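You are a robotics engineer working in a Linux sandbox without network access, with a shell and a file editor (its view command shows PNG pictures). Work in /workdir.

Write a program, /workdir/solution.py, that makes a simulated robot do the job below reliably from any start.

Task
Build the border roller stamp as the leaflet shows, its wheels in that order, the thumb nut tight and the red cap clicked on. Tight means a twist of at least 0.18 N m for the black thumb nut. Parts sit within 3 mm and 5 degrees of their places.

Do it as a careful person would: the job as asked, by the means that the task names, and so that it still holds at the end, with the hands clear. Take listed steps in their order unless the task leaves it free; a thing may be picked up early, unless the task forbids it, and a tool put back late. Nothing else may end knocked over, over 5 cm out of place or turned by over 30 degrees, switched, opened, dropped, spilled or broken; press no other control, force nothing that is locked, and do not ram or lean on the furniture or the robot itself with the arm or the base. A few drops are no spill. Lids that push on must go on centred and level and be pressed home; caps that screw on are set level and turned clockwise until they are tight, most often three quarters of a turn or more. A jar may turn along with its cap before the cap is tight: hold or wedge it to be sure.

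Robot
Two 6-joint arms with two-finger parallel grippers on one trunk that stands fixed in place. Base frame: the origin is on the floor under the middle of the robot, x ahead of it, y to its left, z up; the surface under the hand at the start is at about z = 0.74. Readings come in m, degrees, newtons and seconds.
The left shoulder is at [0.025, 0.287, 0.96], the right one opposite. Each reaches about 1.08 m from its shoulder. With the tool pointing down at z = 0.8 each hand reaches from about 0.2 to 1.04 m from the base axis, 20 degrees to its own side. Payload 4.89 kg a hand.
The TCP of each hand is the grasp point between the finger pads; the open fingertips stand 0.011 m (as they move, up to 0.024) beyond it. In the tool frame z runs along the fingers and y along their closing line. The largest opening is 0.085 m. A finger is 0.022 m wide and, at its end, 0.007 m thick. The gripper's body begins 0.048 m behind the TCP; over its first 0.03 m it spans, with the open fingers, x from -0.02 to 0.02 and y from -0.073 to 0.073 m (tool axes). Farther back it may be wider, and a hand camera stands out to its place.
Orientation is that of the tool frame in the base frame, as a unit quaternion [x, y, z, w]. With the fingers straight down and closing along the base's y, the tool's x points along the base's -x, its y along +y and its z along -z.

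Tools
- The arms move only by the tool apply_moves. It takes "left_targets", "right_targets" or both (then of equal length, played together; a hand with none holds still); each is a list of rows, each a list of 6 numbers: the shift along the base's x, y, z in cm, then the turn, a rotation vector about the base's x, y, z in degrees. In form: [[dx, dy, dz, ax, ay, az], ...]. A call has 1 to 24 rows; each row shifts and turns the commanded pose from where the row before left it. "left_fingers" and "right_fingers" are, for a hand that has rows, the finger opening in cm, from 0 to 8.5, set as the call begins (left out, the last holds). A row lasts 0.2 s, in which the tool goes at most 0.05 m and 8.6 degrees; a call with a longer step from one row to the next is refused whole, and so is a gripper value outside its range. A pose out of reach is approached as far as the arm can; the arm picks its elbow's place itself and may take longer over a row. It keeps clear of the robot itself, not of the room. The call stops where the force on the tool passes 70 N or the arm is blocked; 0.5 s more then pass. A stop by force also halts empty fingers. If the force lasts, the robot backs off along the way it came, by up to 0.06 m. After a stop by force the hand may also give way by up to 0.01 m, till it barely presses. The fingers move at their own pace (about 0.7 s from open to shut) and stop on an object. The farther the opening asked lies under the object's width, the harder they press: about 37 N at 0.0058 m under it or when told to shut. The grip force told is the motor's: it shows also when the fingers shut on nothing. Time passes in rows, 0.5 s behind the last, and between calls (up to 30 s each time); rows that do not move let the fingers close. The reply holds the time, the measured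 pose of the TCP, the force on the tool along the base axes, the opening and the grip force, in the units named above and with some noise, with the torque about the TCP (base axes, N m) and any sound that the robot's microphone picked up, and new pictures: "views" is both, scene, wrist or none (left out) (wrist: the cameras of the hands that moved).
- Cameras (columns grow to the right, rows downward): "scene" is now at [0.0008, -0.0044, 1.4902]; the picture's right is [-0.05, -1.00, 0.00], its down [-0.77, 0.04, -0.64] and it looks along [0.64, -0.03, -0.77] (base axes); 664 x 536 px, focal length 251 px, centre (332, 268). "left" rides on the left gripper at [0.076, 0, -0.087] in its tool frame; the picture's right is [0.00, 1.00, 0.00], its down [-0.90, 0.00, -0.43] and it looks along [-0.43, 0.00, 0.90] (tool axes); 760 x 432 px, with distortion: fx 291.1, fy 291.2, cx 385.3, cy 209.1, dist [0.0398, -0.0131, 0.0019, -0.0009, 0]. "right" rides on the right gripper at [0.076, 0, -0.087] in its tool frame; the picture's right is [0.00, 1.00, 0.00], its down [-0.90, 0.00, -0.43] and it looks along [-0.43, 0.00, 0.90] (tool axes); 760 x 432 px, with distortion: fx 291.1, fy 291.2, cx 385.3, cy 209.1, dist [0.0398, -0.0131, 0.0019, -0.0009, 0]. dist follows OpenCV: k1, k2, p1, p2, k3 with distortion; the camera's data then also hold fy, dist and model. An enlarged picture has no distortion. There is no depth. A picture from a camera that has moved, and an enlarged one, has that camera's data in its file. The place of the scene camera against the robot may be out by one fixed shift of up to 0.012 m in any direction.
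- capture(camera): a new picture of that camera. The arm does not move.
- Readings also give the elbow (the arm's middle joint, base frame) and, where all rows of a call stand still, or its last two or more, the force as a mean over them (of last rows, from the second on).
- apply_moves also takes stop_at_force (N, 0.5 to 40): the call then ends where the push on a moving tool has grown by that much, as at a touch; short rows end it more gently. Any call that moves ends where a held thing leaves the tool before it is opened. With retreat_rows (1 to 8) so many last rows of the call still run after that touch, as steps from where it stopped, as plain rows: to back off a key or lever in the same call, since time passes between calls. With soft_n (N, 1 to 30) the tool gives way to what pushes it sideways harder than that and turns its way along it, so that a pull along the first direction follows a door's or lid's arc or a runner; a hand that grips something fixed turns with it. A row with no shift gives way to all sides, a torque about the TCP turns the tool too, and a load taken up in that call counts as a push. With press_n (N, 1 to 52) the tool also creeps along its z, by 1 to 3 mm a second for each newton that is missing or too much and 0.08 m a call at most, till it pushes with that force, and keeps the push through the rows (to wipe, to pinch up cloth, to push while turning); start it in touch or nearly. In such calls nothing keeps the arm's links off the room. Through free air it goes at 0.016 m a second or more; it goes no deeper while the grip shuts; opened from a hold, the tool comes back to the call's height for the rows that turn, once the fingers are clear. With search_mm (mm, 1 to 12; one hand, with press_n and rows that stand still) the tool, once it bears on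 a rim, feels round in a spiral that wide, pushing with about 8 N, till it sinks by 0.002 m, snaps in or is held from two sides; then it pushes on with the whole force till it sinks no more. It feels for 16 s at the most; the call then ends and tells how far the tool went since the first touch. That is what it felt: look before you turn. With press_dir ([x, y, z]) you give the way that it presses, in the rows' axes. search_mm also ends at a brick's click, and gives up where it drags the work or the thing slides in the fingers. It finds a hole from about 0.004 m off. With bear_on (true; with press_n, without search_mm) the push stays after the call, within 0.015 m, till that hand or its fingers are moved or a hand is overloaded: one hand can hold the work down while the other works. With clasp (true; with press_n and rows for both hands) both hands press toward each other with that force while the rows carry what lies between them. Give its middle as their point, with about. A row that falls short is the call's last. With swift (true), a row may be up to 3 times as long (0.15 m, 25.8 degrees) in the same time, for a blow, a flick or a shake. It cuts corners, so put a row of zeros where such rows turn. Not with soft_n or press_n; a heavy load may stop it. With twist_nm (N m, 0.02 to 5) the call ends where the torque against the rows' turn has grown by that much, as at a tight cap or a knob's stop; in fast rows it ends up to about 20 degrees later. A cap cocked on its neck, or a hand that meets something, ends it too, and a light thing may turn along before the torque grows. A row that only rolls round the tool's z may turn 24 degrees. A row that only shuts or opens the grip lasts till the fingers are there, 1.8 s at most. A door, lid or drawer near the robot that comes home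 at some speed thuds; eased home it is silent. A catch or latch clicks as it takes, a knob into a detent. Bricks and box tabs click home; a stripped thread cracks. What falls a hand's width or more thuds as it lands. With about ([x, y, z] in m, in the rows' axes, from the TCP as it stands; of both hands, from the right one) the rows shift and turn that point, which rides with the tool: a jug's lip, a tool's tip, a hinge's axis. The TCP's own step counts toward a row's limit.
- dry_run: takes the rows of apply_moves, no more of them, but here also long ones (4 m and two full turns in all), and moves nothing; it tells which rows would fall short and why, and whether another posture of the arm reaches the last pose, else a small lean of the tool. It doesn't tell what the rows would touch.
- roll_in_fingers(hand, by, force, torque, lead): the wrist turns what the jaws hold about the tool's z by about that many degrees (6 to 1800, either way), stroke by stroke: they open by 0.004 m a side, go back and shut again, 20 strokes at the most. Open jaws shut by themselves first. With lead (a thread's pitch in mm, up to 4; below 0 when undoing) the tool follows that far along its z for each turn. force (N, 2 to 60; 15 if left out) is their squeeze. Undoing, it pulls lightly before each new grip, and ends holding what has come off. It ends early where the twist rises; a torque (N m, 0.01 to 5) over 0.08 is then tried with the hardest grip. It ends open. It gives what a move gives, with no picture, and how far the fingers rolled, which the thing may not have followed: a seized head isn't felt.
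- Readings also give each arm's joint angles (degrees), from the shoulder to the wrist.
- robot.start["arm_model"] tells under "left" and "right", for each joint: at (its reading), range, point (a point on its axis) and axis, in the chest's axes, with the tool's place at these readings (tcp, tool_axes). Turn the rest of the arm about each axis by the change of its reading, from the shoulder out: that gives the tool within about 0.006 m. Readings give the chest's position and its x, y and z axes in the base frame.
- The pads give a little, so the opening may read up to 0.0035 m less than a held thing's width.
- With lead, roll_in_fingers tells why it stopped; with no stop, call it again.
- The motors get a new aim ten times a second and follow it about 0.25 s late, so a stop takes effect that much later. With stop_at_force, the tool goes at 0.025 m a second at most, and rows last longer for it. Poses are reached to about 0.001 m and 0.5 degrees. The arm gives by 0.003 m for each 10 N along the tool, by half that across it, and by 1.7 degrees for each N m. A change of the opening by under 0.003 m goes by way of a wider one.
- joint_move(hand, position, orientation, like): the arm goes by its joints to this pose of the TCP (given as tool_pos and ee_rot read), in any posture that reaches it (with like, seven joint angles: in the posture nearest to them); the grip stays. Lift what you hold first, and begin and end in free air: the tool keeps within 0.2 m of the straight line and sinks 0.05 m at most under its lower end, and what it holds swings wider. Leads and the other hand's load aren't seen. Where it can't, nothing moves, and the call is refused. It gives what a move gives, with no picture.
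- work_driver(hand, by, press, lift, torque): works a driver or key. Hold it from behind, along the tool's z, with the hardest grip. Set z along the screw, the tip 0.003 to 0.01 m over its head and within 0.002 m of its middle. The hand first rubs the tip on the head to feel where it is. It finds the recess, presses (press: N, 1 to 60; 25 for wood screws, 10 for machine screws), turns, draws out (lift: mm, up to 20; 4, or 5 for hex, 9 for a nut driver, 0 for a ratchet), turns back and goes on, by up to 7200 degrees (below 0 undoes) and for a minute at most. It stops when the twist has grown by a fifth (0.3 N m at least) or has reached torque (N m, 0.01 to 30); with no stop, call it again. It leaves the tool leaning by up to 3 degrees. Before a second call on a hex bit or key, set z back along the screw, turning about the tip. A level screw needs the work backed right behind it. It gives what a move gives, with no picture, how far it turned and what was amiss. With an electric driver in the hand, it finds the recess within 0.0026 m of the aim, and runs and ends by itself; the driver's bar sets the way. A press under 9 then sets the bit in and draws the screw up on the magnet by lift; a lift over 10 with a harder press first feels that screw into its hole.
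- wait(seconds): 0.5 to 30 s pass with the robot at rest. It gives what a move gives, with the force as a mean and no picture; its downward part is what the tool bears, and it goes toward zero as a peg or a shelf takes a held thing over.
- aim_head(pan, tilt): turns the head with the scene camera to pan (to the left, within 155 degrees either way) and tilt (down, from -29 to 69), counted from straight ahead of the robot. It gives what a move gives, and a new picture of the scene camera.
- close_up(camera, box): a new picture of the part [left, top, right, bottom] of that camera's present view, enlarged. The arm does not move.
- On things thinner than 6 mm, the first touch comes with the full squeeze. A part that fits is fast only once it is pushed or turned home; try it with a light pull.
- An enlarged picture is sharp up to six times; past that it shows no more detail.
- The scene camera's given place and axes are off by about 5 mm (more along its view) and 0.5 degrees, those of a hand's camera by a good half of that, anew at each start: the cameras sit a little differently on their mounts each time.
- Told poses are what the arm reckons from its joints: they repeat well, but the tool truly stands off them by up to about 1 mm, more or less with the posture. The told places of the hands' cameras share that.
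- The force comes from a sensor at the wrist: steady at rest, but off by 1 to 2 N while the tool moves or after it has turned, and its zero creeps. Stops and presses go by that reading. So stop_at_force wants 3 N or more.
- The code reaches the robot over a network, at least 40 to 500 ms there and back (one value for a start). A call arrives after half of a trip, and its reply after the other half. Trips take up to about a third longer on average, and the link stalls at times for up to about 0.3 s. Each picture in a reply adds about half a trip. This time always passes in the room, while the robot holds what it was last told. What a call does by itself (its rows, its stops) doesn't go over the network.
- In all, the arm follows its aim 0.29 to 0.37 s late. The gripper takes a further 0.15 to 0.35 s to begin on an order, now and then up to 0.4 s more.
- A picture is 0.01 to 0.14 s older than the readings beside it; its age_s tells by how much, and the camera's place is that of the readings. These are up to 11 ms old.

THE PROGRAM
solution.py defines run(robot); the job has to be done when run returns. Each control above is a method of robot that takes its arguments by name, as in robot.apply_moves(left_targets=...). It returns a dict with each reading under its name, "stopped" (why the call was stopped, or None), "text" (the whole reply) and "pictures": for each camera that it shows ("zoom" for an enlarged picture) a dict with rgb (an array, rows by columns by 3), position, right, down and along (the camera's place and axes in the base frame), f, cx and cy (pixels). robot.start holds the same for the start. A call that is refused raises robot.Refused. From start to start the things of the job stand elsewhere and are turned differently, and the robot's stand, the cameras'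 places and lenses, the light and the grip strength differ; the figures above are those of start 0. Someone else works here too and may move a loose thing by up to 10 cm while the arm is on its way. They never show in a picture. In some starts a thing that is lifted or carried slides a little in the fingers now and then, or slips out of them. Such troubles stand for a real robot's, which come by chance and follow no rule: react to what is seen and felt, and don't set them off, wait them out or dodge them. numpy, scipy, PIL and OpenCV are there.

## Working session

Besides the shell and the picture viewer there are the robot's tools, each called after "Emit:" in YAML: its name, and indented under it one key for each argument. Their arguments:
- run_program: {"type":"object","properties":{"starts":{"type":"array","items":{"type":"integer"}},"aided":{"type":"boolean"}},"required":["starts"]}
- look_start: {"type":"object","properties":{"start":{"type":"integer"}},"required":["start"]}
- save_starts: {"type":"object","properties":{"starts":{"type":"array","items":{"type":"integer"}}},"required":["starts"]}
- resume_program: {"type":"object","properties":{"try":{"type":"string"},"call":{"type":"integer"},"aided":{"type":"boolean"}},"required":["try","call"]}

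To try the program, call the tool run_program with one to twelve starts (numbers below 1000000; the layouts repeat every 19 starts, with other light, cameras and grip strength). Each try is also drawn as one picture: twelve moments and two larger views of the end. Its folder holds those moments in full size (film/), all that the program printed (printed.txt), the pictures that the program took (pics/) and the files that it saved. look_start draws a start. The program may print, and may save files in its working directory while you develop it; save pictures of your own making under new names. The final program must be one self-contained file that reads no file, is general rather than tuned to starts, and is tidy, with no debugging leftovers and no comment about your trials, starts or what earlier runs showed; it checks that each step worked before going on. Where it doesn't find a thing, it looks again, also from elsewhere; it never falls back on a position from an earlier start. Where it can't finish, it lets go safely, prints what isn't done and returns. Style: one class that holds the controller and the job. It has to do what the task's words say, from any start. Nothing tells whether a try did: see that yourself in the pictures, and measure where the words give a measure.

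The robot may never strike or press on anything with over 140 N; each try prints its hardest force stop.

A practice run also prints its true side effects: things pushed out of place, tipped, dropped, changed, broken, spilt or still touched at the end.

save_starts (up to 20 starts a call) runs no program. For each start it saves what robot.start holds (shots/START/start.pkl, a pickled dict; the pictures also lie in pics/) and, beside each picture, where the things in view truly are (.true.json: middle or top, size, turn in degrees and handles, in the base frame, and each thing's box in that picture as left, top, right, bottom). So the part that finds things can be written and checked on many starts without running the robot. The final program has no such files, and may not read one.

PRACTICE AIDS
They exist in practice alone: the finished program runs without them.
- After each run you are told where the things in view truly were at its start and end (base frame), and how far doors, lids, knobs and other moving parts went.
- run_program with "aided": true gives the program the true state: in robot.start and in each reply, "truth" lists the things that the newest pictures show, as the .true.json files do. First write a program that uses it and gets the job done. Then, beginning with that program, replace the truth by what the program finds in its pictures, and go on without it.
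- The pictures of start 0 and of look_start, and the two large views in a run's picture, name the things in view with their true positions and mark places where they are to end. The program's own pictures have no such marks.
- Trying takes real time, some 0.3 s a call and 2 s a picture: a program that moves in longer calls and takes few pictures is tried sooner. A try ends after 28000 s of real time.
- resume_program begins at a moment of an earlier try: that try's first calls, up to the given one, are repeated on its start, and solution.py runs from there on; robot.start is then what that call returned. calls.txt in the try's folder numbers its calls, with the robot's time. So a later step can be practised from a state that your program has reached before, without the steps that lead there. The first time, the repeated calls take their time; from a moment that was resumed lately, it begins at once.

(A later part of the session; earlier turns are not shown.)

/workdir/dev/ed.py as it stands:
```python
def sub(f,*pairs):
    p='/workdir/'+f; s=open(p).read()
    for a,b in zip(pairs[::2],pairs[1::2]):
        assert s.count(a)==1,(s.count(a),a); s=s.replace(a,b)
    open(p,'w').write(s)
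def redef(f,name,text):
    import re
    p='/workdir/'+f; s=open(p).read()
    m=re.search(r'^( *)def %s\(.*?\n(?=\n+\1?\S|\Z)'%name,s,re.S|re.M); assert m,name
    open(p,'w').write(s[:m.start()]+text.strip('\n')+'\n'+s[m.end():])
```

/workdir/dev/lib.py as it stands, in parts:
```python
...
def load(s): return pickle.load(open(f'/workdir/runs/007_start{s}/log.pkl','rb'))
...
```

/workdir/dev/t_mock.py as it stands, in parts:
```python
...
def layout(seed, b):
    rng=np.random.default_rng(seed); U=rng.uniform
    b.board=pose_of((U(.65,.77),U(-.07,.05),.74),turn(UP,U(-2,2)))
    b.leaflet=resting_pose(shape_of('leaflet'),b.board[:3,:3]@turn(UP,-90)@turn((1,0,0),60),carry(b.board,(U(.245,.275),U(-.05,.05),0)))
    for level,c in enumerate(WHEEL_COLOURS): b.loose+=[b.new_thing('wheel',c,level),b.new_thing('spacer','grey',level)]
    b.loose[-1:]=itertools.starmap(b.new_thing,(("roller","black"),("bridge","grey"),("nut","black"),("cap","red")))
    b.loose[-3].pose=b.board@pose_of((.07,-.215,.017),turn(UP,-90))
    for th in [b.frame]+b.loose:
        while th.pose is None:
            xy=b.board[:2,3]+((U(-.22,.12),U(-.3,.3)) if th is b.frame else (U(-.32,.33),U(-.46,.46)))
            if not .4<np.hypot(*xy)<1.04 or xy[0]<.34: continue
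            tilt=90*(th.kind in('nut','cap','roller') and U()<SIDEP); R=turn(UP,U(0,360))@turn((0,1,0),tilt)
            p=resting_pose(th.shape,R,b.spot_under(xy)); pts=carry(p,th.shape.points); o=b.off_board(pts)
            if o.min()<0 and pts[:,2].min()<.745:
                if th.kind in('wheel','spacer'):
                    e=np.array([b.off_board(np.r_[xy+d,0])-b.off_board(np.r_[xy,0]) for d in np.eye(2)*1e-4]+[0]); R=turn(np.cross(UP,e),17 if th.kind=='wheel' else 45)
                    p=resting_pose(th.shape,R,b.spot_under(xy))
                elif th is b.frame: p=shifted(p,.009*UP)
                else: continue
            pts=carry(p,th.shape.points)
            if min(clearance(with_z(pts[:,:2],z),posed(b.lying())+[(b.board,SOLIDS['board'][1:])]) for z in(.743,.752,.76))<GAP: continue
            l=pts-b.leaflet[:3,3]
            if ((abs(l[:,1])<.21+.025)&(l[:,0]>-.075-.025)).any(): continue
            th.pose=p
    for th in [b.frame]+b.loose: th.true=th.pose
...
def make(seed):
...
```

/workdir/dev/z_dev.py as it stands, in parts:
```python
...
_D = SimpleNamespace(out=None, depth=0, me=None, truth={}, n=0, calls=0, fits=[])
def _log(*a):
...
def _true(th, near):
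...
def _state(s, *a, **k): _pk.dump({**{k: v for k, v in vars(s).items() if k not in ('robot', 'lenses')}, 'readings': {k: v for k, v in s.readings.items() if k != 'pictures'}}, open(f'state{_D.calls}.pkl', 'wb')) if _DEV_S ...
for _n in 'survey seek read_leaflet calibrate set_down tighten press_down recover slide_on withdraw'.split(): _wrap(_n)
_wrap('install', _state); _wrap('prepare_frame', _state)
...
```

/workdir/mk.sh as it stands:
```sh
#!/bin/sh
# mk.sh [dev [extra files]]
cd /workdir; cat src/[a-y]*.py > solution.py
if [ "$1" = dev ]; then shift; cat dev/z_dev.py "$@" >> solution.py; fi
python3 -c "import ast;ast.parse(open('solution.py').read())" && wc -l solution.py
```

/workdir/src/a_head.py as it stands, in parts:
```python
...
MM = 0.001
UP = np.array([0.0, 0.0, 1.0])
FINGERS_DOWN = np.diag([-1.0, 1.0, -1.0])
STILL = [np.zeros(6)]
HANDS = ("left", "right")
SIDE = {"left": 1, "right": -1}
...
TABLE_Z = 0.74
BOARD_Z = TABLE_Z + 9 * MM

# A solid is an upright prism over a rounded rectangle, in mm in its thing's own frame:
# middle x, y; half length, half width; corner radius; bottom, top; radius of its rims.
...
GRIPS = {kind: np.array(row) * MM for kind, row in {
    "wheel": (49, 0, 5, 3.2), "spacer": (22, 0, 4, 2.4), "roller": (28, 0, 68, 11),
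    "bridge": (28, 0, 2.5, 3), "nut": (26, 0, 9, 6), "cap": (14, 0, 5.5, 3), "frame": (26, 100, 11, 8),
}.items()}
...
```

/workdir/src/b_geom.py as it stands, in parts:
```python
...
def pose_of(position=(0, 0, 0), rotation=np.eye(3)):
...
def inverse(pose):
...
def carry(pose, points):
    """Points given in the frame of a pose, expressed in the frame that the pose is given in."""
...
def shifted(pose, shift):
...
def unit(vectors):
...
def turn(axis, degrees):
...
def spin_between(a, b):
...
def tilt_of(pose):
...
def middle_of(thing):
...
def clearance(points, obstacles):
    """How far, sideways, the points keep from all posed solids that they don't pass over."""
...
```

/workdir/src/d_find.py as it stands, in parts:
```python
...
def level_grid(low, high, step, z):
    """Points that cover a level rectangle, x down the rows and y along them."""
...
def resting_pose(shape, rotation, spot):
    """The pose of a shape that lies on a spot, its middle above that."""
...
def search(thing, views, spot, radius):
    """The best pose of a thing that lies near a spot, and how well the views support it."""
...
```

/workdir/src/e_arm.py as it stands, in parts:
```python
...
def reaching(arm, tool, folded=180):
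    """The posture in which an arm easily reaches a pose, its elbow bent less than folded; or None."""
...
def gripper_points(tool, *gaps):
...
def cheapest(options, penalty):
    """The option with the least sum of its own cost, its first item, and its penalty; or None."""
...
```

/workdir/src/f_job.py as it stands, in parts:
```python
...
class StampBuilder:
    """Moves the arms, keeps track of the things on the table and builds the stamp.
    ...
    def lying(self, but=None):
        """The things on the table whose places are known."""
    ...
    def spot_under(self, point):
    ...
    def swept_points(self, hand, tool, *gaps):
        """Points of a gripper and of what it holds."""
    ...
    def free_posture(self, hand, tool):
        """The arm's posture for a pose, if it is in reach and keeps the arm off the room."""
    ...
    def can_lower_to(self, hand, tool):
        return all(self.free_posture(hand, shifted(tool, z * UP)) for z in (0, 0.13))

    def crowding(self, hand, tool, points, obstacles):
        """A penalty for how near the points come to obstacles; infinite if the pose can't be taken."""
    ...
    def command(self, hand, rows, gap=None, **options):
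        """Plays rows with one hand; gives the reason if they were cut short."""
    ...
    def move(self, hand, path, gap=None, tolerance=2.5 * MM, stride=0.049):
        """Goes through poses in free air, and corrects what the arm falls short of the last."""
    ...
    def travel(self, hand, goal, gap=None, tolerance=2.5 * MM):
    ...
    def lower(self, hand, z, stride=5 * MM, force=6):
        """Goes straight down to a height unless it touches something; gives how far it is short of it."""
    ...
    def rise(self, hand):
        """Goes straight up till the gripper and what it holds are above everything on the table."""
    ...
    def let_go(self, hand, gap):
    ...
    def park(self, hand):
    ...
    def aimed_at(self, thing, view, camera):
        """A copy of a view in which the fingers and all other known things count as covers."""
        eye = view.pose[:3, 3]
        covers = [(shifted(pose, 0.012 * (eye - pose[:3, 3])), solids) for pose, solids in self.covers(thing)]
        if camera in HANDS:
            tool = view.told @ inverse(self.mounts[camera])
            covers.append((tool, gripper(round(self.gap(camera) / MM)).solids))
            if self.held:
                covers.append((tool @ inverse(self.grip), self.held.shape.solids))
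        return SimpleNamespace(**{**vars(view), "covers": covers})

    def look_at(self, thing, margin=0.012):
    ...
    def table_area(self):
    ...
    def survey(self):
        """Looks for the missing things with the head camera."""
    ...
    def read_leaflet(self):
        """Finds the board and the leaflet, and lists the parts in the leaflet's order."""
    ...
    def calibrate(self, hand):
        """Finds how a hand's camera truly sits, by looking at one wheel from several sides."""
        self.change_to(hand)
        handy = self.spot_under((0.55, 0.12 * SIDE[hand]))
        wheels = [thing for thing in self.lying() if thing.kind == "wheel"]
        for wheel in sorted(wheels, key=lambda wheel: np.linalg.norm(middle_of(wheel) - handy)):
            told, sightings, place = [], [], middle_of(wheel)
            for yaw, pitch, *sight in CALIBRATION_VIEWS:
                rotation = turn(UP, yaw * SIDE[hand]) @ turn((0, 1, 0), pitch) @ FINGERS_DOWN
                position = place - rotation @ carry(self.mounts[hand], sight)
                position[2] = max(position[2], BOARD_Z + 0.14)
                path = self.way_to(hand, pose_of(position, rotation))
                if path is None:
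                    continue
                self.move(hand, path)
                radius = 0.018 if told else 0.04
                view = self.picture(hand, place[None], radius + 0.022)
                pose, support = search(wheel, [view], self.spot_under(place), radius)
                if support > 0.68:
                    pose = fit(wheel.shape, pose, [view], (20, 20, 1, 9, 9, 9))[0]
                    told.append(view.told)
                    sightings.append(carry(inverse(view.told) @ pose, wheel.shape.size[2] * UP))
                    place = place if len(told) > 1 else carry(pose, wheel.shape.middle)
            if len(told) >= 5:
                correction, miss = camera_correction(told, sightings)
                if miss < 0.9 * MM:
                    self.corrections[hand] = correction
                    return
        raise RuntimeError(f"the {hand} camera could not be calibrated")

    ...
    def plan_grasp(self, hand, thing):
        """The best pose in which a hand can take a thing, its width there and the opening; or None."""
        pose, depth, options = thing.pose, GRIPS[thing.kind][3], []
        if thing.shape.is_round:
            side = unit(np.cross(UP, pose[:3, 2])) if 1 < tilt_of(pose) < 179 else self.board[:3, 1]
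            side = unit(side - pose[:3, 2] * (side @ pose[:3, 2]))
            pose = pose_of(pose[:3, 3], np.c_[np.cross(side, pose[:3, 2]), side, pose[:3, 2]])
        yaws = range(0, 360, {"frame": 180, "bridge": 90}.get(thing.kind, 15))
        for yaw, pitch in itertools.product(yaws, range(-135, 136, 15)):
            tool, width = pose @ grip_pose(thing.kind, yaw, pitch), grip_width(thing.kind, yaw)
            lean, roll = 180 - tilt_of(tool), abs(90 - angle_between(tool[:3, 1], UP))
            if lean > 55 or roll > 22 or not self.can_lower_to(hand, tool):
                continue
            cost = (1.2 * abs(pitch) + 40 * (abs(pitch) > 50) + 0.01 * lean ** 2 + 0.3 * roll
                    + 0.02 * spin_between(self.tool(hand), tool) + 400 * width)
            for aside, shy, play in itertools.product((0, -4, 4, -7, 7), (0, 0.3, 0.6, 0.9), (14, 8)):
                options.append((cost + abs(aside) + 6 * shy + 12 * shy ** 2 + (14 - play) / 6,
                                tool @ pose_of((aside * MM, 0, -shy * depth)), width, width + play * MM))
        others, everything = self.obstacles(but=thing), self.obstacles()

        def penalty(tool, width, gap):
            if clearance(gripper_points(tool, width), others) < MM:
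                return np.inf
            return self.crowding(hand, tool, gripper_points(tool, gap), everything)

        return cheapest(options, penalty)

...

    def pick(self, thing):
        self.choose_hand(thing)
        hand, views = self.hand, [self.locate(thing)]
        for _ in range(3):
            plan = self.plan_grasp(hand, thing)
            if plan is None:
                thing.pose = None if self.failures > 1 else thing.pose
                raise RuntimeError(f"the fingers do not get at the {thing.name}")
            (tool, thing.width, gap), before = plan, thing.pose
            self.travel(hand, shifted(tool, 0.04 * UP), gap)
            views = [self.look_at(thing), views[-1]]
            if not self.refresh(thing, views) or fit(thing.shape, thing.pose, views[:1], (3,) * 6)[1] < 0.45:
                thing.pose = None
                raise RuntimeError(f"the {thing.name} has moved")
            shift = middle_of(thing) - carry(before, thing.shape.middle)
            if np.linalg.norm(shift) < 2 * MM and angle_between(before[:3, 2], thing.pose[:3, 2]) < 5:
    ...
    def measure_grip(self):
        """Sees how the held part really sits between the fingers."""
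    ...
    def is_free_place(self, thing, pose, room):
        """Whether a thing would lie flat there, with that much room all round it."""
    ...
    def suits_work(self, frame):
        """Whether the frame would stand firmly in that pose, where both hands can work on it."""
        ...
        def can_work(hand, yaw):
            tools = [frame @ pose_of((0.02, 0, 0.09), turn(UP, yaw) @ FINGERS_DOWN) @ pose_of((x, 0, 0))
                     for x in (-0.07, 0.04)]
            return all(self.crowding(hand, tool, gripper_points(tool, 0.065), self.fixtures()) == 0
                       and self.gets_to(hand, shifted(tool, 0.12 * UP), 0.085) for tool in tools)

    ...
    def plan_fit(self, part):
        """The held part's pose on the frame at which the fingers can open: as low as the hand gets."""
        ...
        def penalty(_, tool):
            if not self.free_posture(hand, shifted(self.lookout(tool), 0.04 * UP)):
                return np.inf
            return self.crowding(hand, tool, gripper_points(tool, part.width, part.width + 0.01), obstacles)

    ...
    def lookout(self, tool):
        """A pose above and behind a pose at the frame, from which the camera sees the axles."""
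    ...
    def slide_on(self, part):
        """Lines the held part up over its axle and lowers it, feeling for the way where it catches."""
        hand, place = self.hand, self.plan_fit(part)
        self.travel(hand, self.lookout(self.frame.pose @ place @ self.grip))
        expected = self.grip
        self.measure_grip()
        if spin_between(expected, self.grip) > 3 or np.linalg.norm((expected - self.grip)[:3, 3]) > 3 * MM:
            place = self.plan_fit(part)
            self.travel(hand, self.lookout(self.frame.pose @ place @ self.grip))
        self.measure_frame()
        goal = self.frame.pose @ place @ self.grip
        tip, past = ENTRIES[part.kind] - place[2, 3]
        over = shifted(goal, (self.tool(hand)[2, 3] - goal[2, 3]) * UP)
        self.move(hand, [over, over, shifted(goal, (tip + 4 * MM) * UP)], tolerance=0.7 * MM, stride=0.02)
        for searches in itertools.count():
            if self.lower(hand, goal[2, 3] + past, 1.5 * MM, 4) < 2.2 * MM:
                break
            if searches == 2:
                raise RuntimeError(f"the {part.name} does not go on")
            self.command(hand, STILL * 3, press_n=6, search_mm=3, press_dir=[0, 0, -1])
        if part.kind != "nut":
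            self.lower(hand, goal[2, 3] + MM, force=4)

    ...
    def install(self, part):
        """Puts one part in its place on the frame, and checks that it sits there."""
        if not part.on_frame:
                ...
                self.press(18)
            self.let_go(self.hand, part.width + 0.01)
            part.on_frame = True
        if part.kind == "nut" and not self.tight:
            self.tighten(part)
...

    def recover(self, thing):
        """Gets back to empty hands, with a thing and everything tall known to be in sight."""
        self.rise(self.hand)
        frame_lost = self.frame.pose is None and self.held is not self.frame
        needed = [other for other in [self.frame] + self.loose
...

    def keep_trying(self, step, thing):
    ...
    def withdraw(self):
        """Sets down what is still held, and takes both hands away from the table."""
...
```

```bash
cd /workdir/dev && cat > /tmp/e.py <<'E'
from ed import *
J='src/f_job.py'
redef(J,'set_down','''
    def release_pose(self, pose):
        """The tool's pose with the held thing in a resting pose, raised if it would hit the ground."""
        tool, ground = pose @ self.grip, carry(pose, self.held.shape.points)[:, 2].min()
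        lowest = gripper_points(tool, self.held.width)[:, 2].min()
        return shifted(tool, max(0.0, ground + 1.2 * MM - lowest) * UP)

    def resting_penalty(self, pose):
        """How awkward it is to leave the held thing in a pose and to go on from there."""
        hand, thing, obstacles = self.hand, self.held, self.obstacles()
        if not self.is_free_place(thing, pose, 0.03 if thing is self.frame else 0.045):
            return np.inf
        tools = [self.release_pose(pose)]
        if tilt_of(pose) > 45:
            x, z = unit(UP - pose[:3, 2]), unit(-UP - pose[:3, 2])
            tools.append(pose_of(carry(pose, GRIPS[thing.kind][2] * UP) - 0.035 * z, np.c_[x, np.cross(z, x), z]))
        penalty = sum(self.crowding(hand, tool, gripper_points(tool, thing.width + 0.012), obstacles)
                      for tool in tools)
        return np.inf if penalty < np.inf and thing is self.frame and not self.suits_work(pose) else penalty

    def set_down(self):
        """Puts the held thing on a free place nearby: upright, if the grip allows it, else on its side."""
        hand, thing, now = self.hand, self.held, self.tool(self.hand)
        here = carry(now @ inverse(self.grip), thing.shape.middle)
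        low, high = self.table_area()
        grid = level_grid(np.maximum(low + (0.1, 0.2), (0.42, -1.0)), high - (0.27, 0.2), 0.025, 0.0)
        spots = [self.spot_under(spot) for spot in grid.reshape(-1, 3)]
        tilts = [0] + [90, -90] * thing.shape.is_round + [10, -10, 20, -20] * (thing.kind in ("nut", "cap"))
        options = []
        for yaw, tilt in itertools.product(range(0, 360, 15), tilts):
            pose = resting_pose(thing.shape, turn(UP, yaw) @ turn((0, 1, 0), tilt), np.zeros(3))
            tool = pose @ self.grip
            if tilt_of(tool) > 125:
                cost = abs(tilt) + 5 * (self.release_pose(pose) - tool)[2, 3] / MM + 0.1 * spin_between(now, tool)
                options += [(cost + 100 * np.linalg.norm((spot - here)[:2]), shifted(pose, spot))
                            for spot in spots]
        plan = cheapest(options, self.resting_penalty)
        if plan is None:
            raise RuntimeError(f"there is no place for the {thing.name}")
        tool = self.release_pose(*plan)
        self.travel(hand, shifted(tool, 0.025 * UP))
        if self.lower(hand, tool[2, 3], 2.5 * MM) > 8 * MM:
            for other in self.lying(but=self.frame):
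                other.pose = None
            raise RuntimeError(f"something lies where the {thing.name} was to go")
        self.let_go(hand, thing.width + 0.012)
        thing.pose = plan[0]
''')
E
python3 - < /tmp/e.py; python3 - <<'E'
from t_mock import *
b=make(10); vars(b).update(pickle.load(open('/tmp/mock10.pkl','rb'))); th=b.loose[0]; print(b.board[:3,3],b.leaflet[:3,3],th.true[:3,3],[(t.name,t.true[:3,3]) for t in b.loose])
E
export OMP_NUM_THREADS=1 OPENBLAS_NUM_THREADS=1; (timeout 570 python3 t_mock.py 20,16,17,18,19,41,42,43,44,45,46 > /tmp/s0.txt 2>&1 & timeout 570 python3 t_mock.py 11,34,35,36,37,38,39,40,47,48,49 > /tmp/s1.txt 2>&1; wait); cat /tmp/s[01].txt | cut -c1-330 | tail -42
```

```text
[ 0.76 -0.05  0.74] [ 1.01 -0.04  0.87] [0.99 0.23 0.74] [('orange wheel', array([0.99, 0.23, 0.74])), ('roller', array([0.98, 0.31, 0.74])), ('bridge', array([ 0.84, -0.26,  0.76])), ('nut', array([ 0.66, -0.25,  0.75])), ('red cap', array([ 0.89, -0.02,  0.75]))]
20 48s ok | fra↓0°-0, rol↓0°-0, cap↓90°0, cap↓20°4 
16 51s ok | fra↓0°0, rol↓0°0, nut↓10°1 
17 50s ok | rol↓90°-0, rol↓0°-0, cap↓0°-0 x2 
18 57s ok | fra↓0°-0, nut↓10°1 
19 108s ok | fra↓0°0 
41 52s FAIL the nut must be gripped anew @[854.  -8. 749.] tilt 0 | nut↓90°-0, nut↓10°1, nut↓0°-0 x7 {'frame covered 0.3'}
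42 65s ok | fra↓0°0, spa↓0°0, rol↓0°0 
43 34s ok | fra↓0°0, rol↓0°-0, nut↓90°0, nut↓10°1 
11 45s ok | nut↓90°-0, nut↓10°1, cap↓20°4 
34 79s ok | fra↓0°-0, cap↓0°0 
35 32s ok | cap↓20°4 
36 31s ok | rol↓0°0 
37 69s ok | fra↓0°-0, rol↓0°0 
38 36s ok | fra↓0°0, rol↓90°-0, rol↓0°0, rol↓0°-0 
39 72s FAIL the red cap must be gripped anew @[ 775. -385.  740.] tilt 0 | fra↓0°-0, bri↓0°1, bri↓0°0, cap↓0°0 x9 
40 29s ok |  
47 37s ok | fra↓0°-0, cap↓90°0, cap↓20°4 
48 45s ok | fra↓0°-0, rol↓90°0, rol↓0°0 
49 34s ok | fra↓0°-0, cap↓90°0, cap↓20°4, cap↓0°0 
```

```bash
cd /workdir/dev && cat > /tmp/e.py <<'E'
from ed import *
J='src/f_job.py'
sub(J,"""        if tilt_of(pose) > 45:
            x, z = unit(UP - pose[:3, 2]), unit(-UP - pose[:3, 2])
""","""        if thing.shape.is_round:
            axis = pose[:3, 2] if tilt_of(pose) > 45 else UP + 0.01 * self.board[:3, 0]
            x, z = unit(UP - unit(axis)), unit(-UP - unit(axis))
""")
E
python3 - < /tmp/e.py; python3 - <<'E'
from t_mock import *
for s in (41,39):
    b=make(s); vars(b).update(pickle.load(open(f'/tmp/mock{s}.pkl','rb'))); th=b.loose[0]; print(b.hand,b.board[:3,3],b.leaflet[:3,3],b.frame.pose[:3,3],b.frame.pose[:3,0],tilt_of(b.grip),b.grip[:3,3]/MM)
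E
```

```text
right [0.76 0.02 0.74] [1.03 0.05 0.87] [0.73 0.08 0.75] [-0.8 -0.6  0. ] 164.9998362739162 [-5.05  0.   27.85]
right [ 0.71 -0.01  0.74] [ 0.96 -0.    0.87] [0.73 0.14 0.75] [ 0.5  -0.87  0.  ] 179.99997426495918 [-0.   0.  26.9]
```

```bash
cd /workdir/dev && python3 - <<'E'
from t_mock import *
s=39
b=make(s); vars(b).update(pickle.load(open(f'/tmp/mock{s}.pkl','rb'))); th=b.loose[0]; b.held=th; th.pose=None
print(tilt_of(b.frame.pose), th.width)
for yaw in range(0,360,45):
    tool=b.frame.pose@pose_of(th.seat,turn(UP,yaw))@b.grip; pts=gripper_points(tool,th.width,th.width+.01)
    print(yaw,bool(b.free_posture(b.hand,shifted(b.lookout(tool),.04*UP))),b.can_lower_to(b.hand,tool),clearance(pts,b.obstacles()),clearance(pts+.13*UP,b.obstacles()))
print(b.plan_fit(th))
E
```

```text
0.0 0.014
0 True False 0.004415432186761456 0.2738822957418289
45 False False 0.004415432186761414 0.30068623635320724
90 False False 0.0044154321867613845 0.29143513171900104
135 False False 0.004415432186761435 0.27117557824788674
180 True False 0.004415432186761473 0.26530229986101295
225 True False 0.0044154321867615025 0.23333092944280073
270 False False 0.0044154321867614105 0.23814507295259865
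315 True False 0.004415432186761452 0.2711755629958974Traceback (most recent call last):
  File "<stdin>", line 8, in <module>
  File "/workdir/src/f_job.py", line 658, in plan_fit
    raise RuntimeError(f"the {part.name} must be gripped anew")
RuntimeError: the red cap must be gripped anew
```

```bash
cd /workdir/dev && python3 - <<'E'
from t_mock import *
s=39
b=make(s); vars(b).update(pickle.load(open(f'/tmp/mock{s}.pkl','rb'))); th=b.loose[0]; b.held=th; th.pose=None
print(b.unreached, b.arms['right'].at)
for yaw in (0,180):
  tool=b.frame.pose@pose_of(th.seat,turn(UP,yaw))@b.grip
  for z in (0,.05,.13,.2): print(tool[:3,3],z,getattr(reaching(b.arms[b.hand],shifted(tool,z*UP)),'angles',None), b.free_posture(b.hand,shifted(tool,z*UP)) is not None)
E
```

```text
{'left': [], 'right': []} [-12.83  12.72  96.2  108.9   90.02 -12.83]
[0.75 0.1  0.87] 0 [27.99 60.49 38.   98.48 90.   87.99] True
[0.75 0.1  0.87] 0.05 [27.99 59.4  32.77 92.16 90.   87.99] True
[0.75 0.1  0.87] 0.13 None False
[0.75 0.1  0.87] 0.2 None False
[0.75 0.1  0.87] 0 [ 27.99  60.46  38.05  98.5   90.   -92.01] True
[0.75 0.1  0.87] 0.05 [ 27.99  59.38  32.81  92.19  90.   -92.01] True
[0.75 0.1  0.87] 0.13 None False
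[0.75 0.1  0.87] 0.2 None False
```

```bash
cd /workdir/dev && cat > /tmp/e.py <<'E'
from ed import *
J='src/f_job.py'
sub(J,"""            axis = pose[:3, 2] if tilt_of(pose) > 45 else UP + 0.01 * self.board[:3, 0]
            x, z = unit(UP - unit(axis)), unit(-UP - unit(axis))
            tools.append(pose_of(carry(pose, GRIPS[thing.kind][2] * UP) - 0.035 * z, np.c_[x, np.cross(z, x), z]))
""","""            axis, place = pose[:3, 2], carry(pose, GRIPS[thing.kind][2] * UP)
            x, z = unit(np.array([UP - axis, -UP - axis])) if tilt_of(pose) > 45 else FINGERS_DOWN[::2]
            tools.append(pose_of(place - 0.035 * z, np.c_[x, np.cross(z, x), z]))
""",
"""        return all(self.free_posture(hand, shifted(tool, z * UP)) for z in (0, 0.13))
""","""        lift = min(0.13, BOARD_Z + 0.21 - tool[2, 3])
        return all(self.free_posture(hand, shifted(tool, z * UP)) for z in (0, lift))
""",
"shifted(self.lookout(tool), 0.04 * UP)","shifted(self.lookout(tool), 0.015 * UP)",
"shifted(tool, 0.12 * UP), 0.085)","shifted(tool, 0.135 * UP), 0.085)",
"""        here = carry(now @ inverse(self.grip), thing.shape.middle)
""","""        here = carry(now @ inverse(self.grip), thing.shape.middle) if self.failures < 3 else HANDY
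""",
"""                thing.pose = None if self.failures > 1 else thing.pose
""","""                self.make_room(thing)
                thing.pose = None if self.failures > 1 else thing.pose
""",
"    def pick(self, thing):",'''    def make_room(self, thing):
        """Moves away the nearest of the things that may keep the fingers from a thing."""
        def distance(other):
            apart = cdist(carry(thing.pose, thing.shape.points), carry(other.pose, other.shape.points)).min()
            return apart / (3 if other.is_tall else 1)

        for other in sorted(self.lying(but=thing), key=distance):
            if distance(other) < 0.03 and any(self.plan_grasp(hand, other) for hand in HANDS):
                self.pick(other)
                return self.set_down()

    def pick(self, thing):''',
"""        self.move(hand, [over, over, shifted""","""        part.on_frame = True
        self.move(hand, [over, over, shifted""",
"""            self.let_go(self.hand, part.width + 0.01)
            part.on_frame = True
""","""            self.let_go(self.hand, part.width + 0.01)
""",
"""        self.rise(self.hand)
        frame_lost""","""        if self.held:
            self.held.on_frame = False
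        self.rise(self.hand)
        frame_lost""",
"handy = self.spot_under((0.55, 0.12 * SIDE[hand]))","handy = HANDY + (0, 0.12 * SIDE[hand], 0)")
sub('src/a_head.py',"BOARD_Z = TABLE_Z + 9 * MM\n","BOARD_Z = TABLE_Z + 9 * MM\nHANDY = np.array([0.57, 0.0, BOARD_Z])  # where both hands reach best\n")
E
python3 - < /tmp/e.py; export OMP_NUM_THREADS=1 OPENBLAS_NUM_THREADS=1; (timeout 1500 python3 t_mock.py 39,41,50,51,52,53,54,55,56,57,58,59,60,61,62,63,64,65,66,67 > /tmp/s0.txt 2>&1 & timeout 1500 python3 t_mock.py 10,70,71,72,73,74,75,76,77,78,79,80,81,82,83,84,85,86,87 > /tmp/s1.txt 2>&1 &) ; cd ..; grep -h -A1 "grip \[" runs/012_*/dev.txt | grep "grip \[" | awk '{print}' | python3 -c "
import sys,re
for l in sys.stdin:
    a=[float(x) for x in re.search(r'axis \[([^]]*)\]',l).group(1).split()]; e=[float(x) for x in re.search(r'ERR \[([^]]*)\]',l).group(1).split()]
    if max(map(abs,a))>3 or (e[0]**2+e[1]**2)**.5>1.6: print(l.strip()[:170])"; grep -c SEARCH runs/012_*/dev.txt; grep -E "SEARCH|frame sup|install|thud" runs/012_start6/dev.txt | sed -E 's/rawtilt.*at \[/[/; s/ERR.*//; s/^ *[0-9.]+ //; s/tilt 0.0//; s/ +/ /g' | tr '\n' '|' | cut -c1-2200
```

```text
219.4 #93      grip [ 0.33  0.22 17.49] axis [-0.01  0.02] sup 0.81/0.85 at [754.  73. 878.] tilt 0.2 ERR [ 0.1 -1.8 -0.4] tt 3
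250.1 #112     grip [-0.45  0.15 22.03] axis [ 0.16 -0.  ] sup 0.84/0.86 at [754.  74. 877.] tilt 0.4 ERR [-0.2 -2.1  0.1] tt 1
279.3 #129     grip [-1.    0.12 18.37] axis [ 0.06 -0.  ] sup 0.87/0.91 at [753.  74. 876.] tilt 0.2 ERR [ 0.6 -2.2 -0.6] tt 0
357.8 #167     grip [-0.91  0.13 18.48] axis [ 0.14 -0.  ] sup 0.88/0.91 at [755.  73. 877.] tilt 0.1 ERR [-0.5 -1.9 -0.8] tt 0
245.4 #106     grip [ 6.59 -0.15 21.76] axis [-14.67   0.  ] sup 0.90/0.91 at [749. 146. 877.] tilt 0.3 ERR [-0.1  0.1 -0. ] tt 0
674.6 #338     grip [-1.43  0.11 23.41] axis [-3.37  0.22] sup 0.85/0.94 at [640. -78. 876.] tilt 3.0 ERR [ 0.7 -0.6 -2.7] tt 0
247.6 #103     grip [ 3.77 -0.03 17.67] axis [-14.98  -0.01] sup 0.84/0.87 at [650. -67. 879.] tilt 0.3 ERR [ 0.1 -0.2  1.1] tt 1
440.5 #194     grip [ 4.69 -0.16 15.78] axis [-15.32   1.07] sup 0.82/0.87 at [649. -69. 880.] tilt 0.7 ERR [ 0.2 -0.7  0.7] tt 1
462.4 #210     grip [ 1.07 -0.11 20.51] axis [16.43 -0.04] sup 0.82/0.88 at [564. -63. 879.] tilt 0.9 ERR [ 0.1 -0.5  2.4] tt 1
127.7 #53      grip [ 3.02 -0.43 18.53] axis [-15.02   0.01] sup 0.87/0.89 at [636. -76. 878.] tilt 0.3 ERR [-0.2 -1.1 -0.1] tt 0
runs/012_start1/dev.txt:4
runs/012_start2/dev.txt:0
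runs/012_start24/dev.txt:5
runs/012_start38/dev.txt:2
runs/012_start4/dev.txt:1
runs/012_start6/dev.txt:1
runs/012_start7/dev.txt:4
runs/012_start8/dev.txt:4
#57 install green wheel|#68 frame sup 0.89 1 [675. -25. 802.] yaw 60.1 |#76 frame sup 0.80 1 [675. -26. 802.] yaw 60.2 |#76 install spacer|#87 frame sup 0.80 1 [675. -25. 802.] yaw 60.3 |#94 frame sup 0.81 1 [675. -25. 802.] yaw 60.3 |#94 install pink wheel|#104 frame sup 0.80 1 [675. -25. 802.] yaw 60.3 |#113 frame sup 0.82 1 [675. -24. 802.] yaw 60.3 |#113 install spacer|#123 frame sup 0.76 1 [675. -25. 802.] yaw 60.2 |#132 frame sup 0.75 1 [675. -25. 802.] yaw 60.2 |#132 install yellow wheel|#141 > stopped in row 12 (left hand): the held thing left the tool thud|#149 install yellow wheel|#159 frame sup 0.77 1 [675. -26. 802.] yaw 60.3 |#166 frame sup 0.76 1 [675. -26. 802.] yaw 60.3 |#166 install spacer|#177 frame sup 0.74 1 [675. -25. 802.] yaw 60.2 |#184 frame sup 0.78 1 [675. -25. 802.] yaw 60.2 |#184 install purple wheel|#195 frame sup 0.77 1 [674. -26. 802.] yaw 60.3 |#202 frame sup 0.72 1 [675. -26. 802.] yaw 60.3 |#202 install spacer|#213 frame sup 0.72 1 [675. -25. 802.] yaw 60.4 |#220 frame sup 0.72 1 [675. -25. 802.] yaw 60.4 |#220 install orange wheel|#231 frame sup 0.73 1 [674. -26. 802.] yaw 60.8 |#240 frame sup 0.70 1 [675. -26. 802.] yaw 60.2 |#240 install roller|#250 frame sup 0.83 1 [675. -26. 802.] yaw 60.1 |#257 frame sup 0.83 1 [674. -26. 802.] yaw 60.3 |#257 install bridge|#268 frame sup 0.71 1 [676. -25. 802.] yaw 60.2 |#275 frame sup 0.69 1 [676. -25. 802.] yaw 60.0 |#275 install nut|#285 frame sup 0.73 1 [676. -25. 802.] yaw 59.9 |#289 > SEARCH stopped in row 3 (right hand): it sank and bears again, or is held from two sides |#294 frame sup 0.66 1 [676. -24. 802.] yaw 60.1 |#395 frame sup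 0.73 1 [677. -24. 802.] yaw 59.4 |#395 install red cap|#406 install red cap|#416 frame sup 0.69 1 [676. -23. 802.] yaw 59.6 |#425 frame sup 0.67 1 [676. -24. 802.] yaw 59.8 |
```

```bash
cd /workdir/dev && cat > /tmp/e.py <<'E'
from ed import *
J='src/f_job.py'
redef(J,'build','''
    def prepare(self):
        for hand in HANDS:
            self.park(hand)
        self.read_leaflet()
        self.survey()
        calibrations = [functools.partial(self.calibrate, hand) for hand in HANDS]
        for step in calibrations + [self.align_head, self.prepare_frame]:
            self.keep_trying(step, self.frame)
''')
redef(J,'run','''
    def run(self):
        try:
            self.prepare()
            for part in list(self.loose):
                self.keep_trying(functools.partial(self.install, part), part)
            print("The stamp is built and the thumb nut is tight.",
                  "The cap clicked on." if self.snapped else "The cap is pressed on, but no click was heard.")
        except (RuntimeError, self.robot.Refused) as trouble:
            missing = ", ".join(part.name for part in self.loose) or "everything"
            print(f"Stopped, as {trouble}. Not fitted: {missing}.")
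        self.withdraw()
''')
E
python3 - < /tmp/e.py; tail -42 ../src/f_job.py | head -14; cat > x_drop.py <<'E'

_run = StampBuilder.run
def _x(s):
    f = [t for t in _D.truth if 'stamp frame' in t['name']][0]['centre'][:2]
    lay = [k for k, p in enumerate([(.635, .137), (.64, -.086), (.664, -.037), (.584, -.101), (.678, -.032)]) if np.hypot(*np.subtract(f, p)) < .004]
    if not lay: return _run(s)
    global _LIMIT; _LIMIT = 40
    k = lay[0]; s.prepare()
    def upset(th, lean, low, near):
        s.pick(th); s.rise(s.hand); h = s.hand
        xy = carry(s.frame.pose, (0.11, 0.012, 0))[:2] if near else (0.66, 0.2 * SIDE[h])
        tool = pose_of((*xy, 0.9), turn(UP, 180 + 40 * SIDE[h]) @ turn((0, 1, 0), lean) @ FINGERS_DOWN)
        tool = shifted(tool, (BOARD_Z + (0.025 if low else 0.115) - s.swept_points(h, tool, .05)[:, 2].min()) * UP)
        s.travel(h, tool); s.let_go(h, th.width + .02); th.pose = None; s.command(h, STILL * 8)
        t = _true(th, tool[:3, 3]); _log('X dropped', th.name, t['centre'], t['tilt'])
    def right(th):
        s.pick(th); s.plan_fit(th); s.rise(s.hand); s.measure_grip(); s.set_down(); t = _true(th, middle_of(th)); _log('X righted', th.name, t['centre'], t['tilt'], s.failures)
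    for kind, lean, low, near in [('roller', 30 * (k < 3), k < 2, 0), ('cap', 50, k % 2, 0), ('nut', 50, k % 2, 0), ('bridge', 0, 0, 1), ('cap', 10, 0, k % 2), ('spacer', 10, 0, 1), ('wheel', 0, 0, 1)]:
        th = next(t for t in s.loose if t.kind == kind)
        try: s.keep_trying(functools.partial(upset, th, lean, low, near), th); s.keep_trying(functools.partial(right, th), th)
        except RuntimeError as e: _log('X FAILED', kind, e); print('X FAILED', kind); s.loose.remove(th)
    s.withdraw()
StampBuilder.run = _x
_seek = StampBuilder.seek
def _s(s, th):
    try: _seek(s, th)
    except RuntimeError:
        if _LIMIT == 40: s.failures = 9
        raise
StampBuilder.seek = _s
E
sed -i "s/'survey seek read_leaflet/'make_room survey seek read_leaflet/" z_dev.py; sleep 420; cat /tmp/s[01].txt | cut -c1-250
```

```text
            try:
                if self.failures or any(other.pose is None for other in [self.frame] + self.loose):
                    self.recover(thing)
                return step()
            except (RuntimeError, self.robot.Refused) as trouble:
                if self.failures == 9 or self.readings["time_s"] > PATIENCE_S:
                    raise
                print(f"Trying again: {trouble}.")

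    def prepare(self):
        for hand in HANDS:
            self.park(hand)
        self.read_leaflet()
        self.survey()
39 46s ok | fra↓0°0 
41 49s ok | nut↓90°-0, nut↓10°1 
50 52s ok | fra↓0°0, nut↓10°1 
51 45s ok | fra↓0°0, nut↓20°-0 
52 75s ok | fra↓0°0, nut↓90°-0, nut↓10°1, cap↓20°5 
53 54s ok | fra↓0°0, whe↓0°0, nut↓10°1 
54 36s ok | cap↓90°0, cap↓20°4, cap↓0°0 
10 56s ok | rol↓0°0, fingers do not get at the orange wheel, whe↓0°0, cap↓0°0 
70 67s ok | fra↓0°-0, spa↓0°-0, nut↓20°5, cap↓20°4 
71 64s ok | fra↓0°-0, cap↓20°4 
72 42s ok | fra↓0°-0 
73 30s ok |  
74 45s ok | fra↓0°0, nut↓10°1, cap↓20°4 
75 53s ok | fra↓0°0, rol↓90°0, rol↓0°0, cap↓0°0 
76 48s ok | fra↓0°-0, cap↓20°4 
```

```bash
cd /workdir/dev && pkill -f t_mock; sed -i "s/tilt=90\*(th.kind in('nut','cap','roller') and U()<SIDEP);/tilt=90*(th.kind in('nut','cap','roller') and U()<SIDEP); tilt*=1+(seed>=100 and seed%2 and th.kind!='roller');/" t_mock.py; export OMP_NUM_THREADS=1 OPENBLAS_NUM_THREADS=1; (nohup timeout 2400 python3 t_mock.py 100 160 > /tmp/s0.txt 2>&1 &) ; cd ..; ./mk.sh dev dev/x_drop.py
```

```text
1806 solution.py
```

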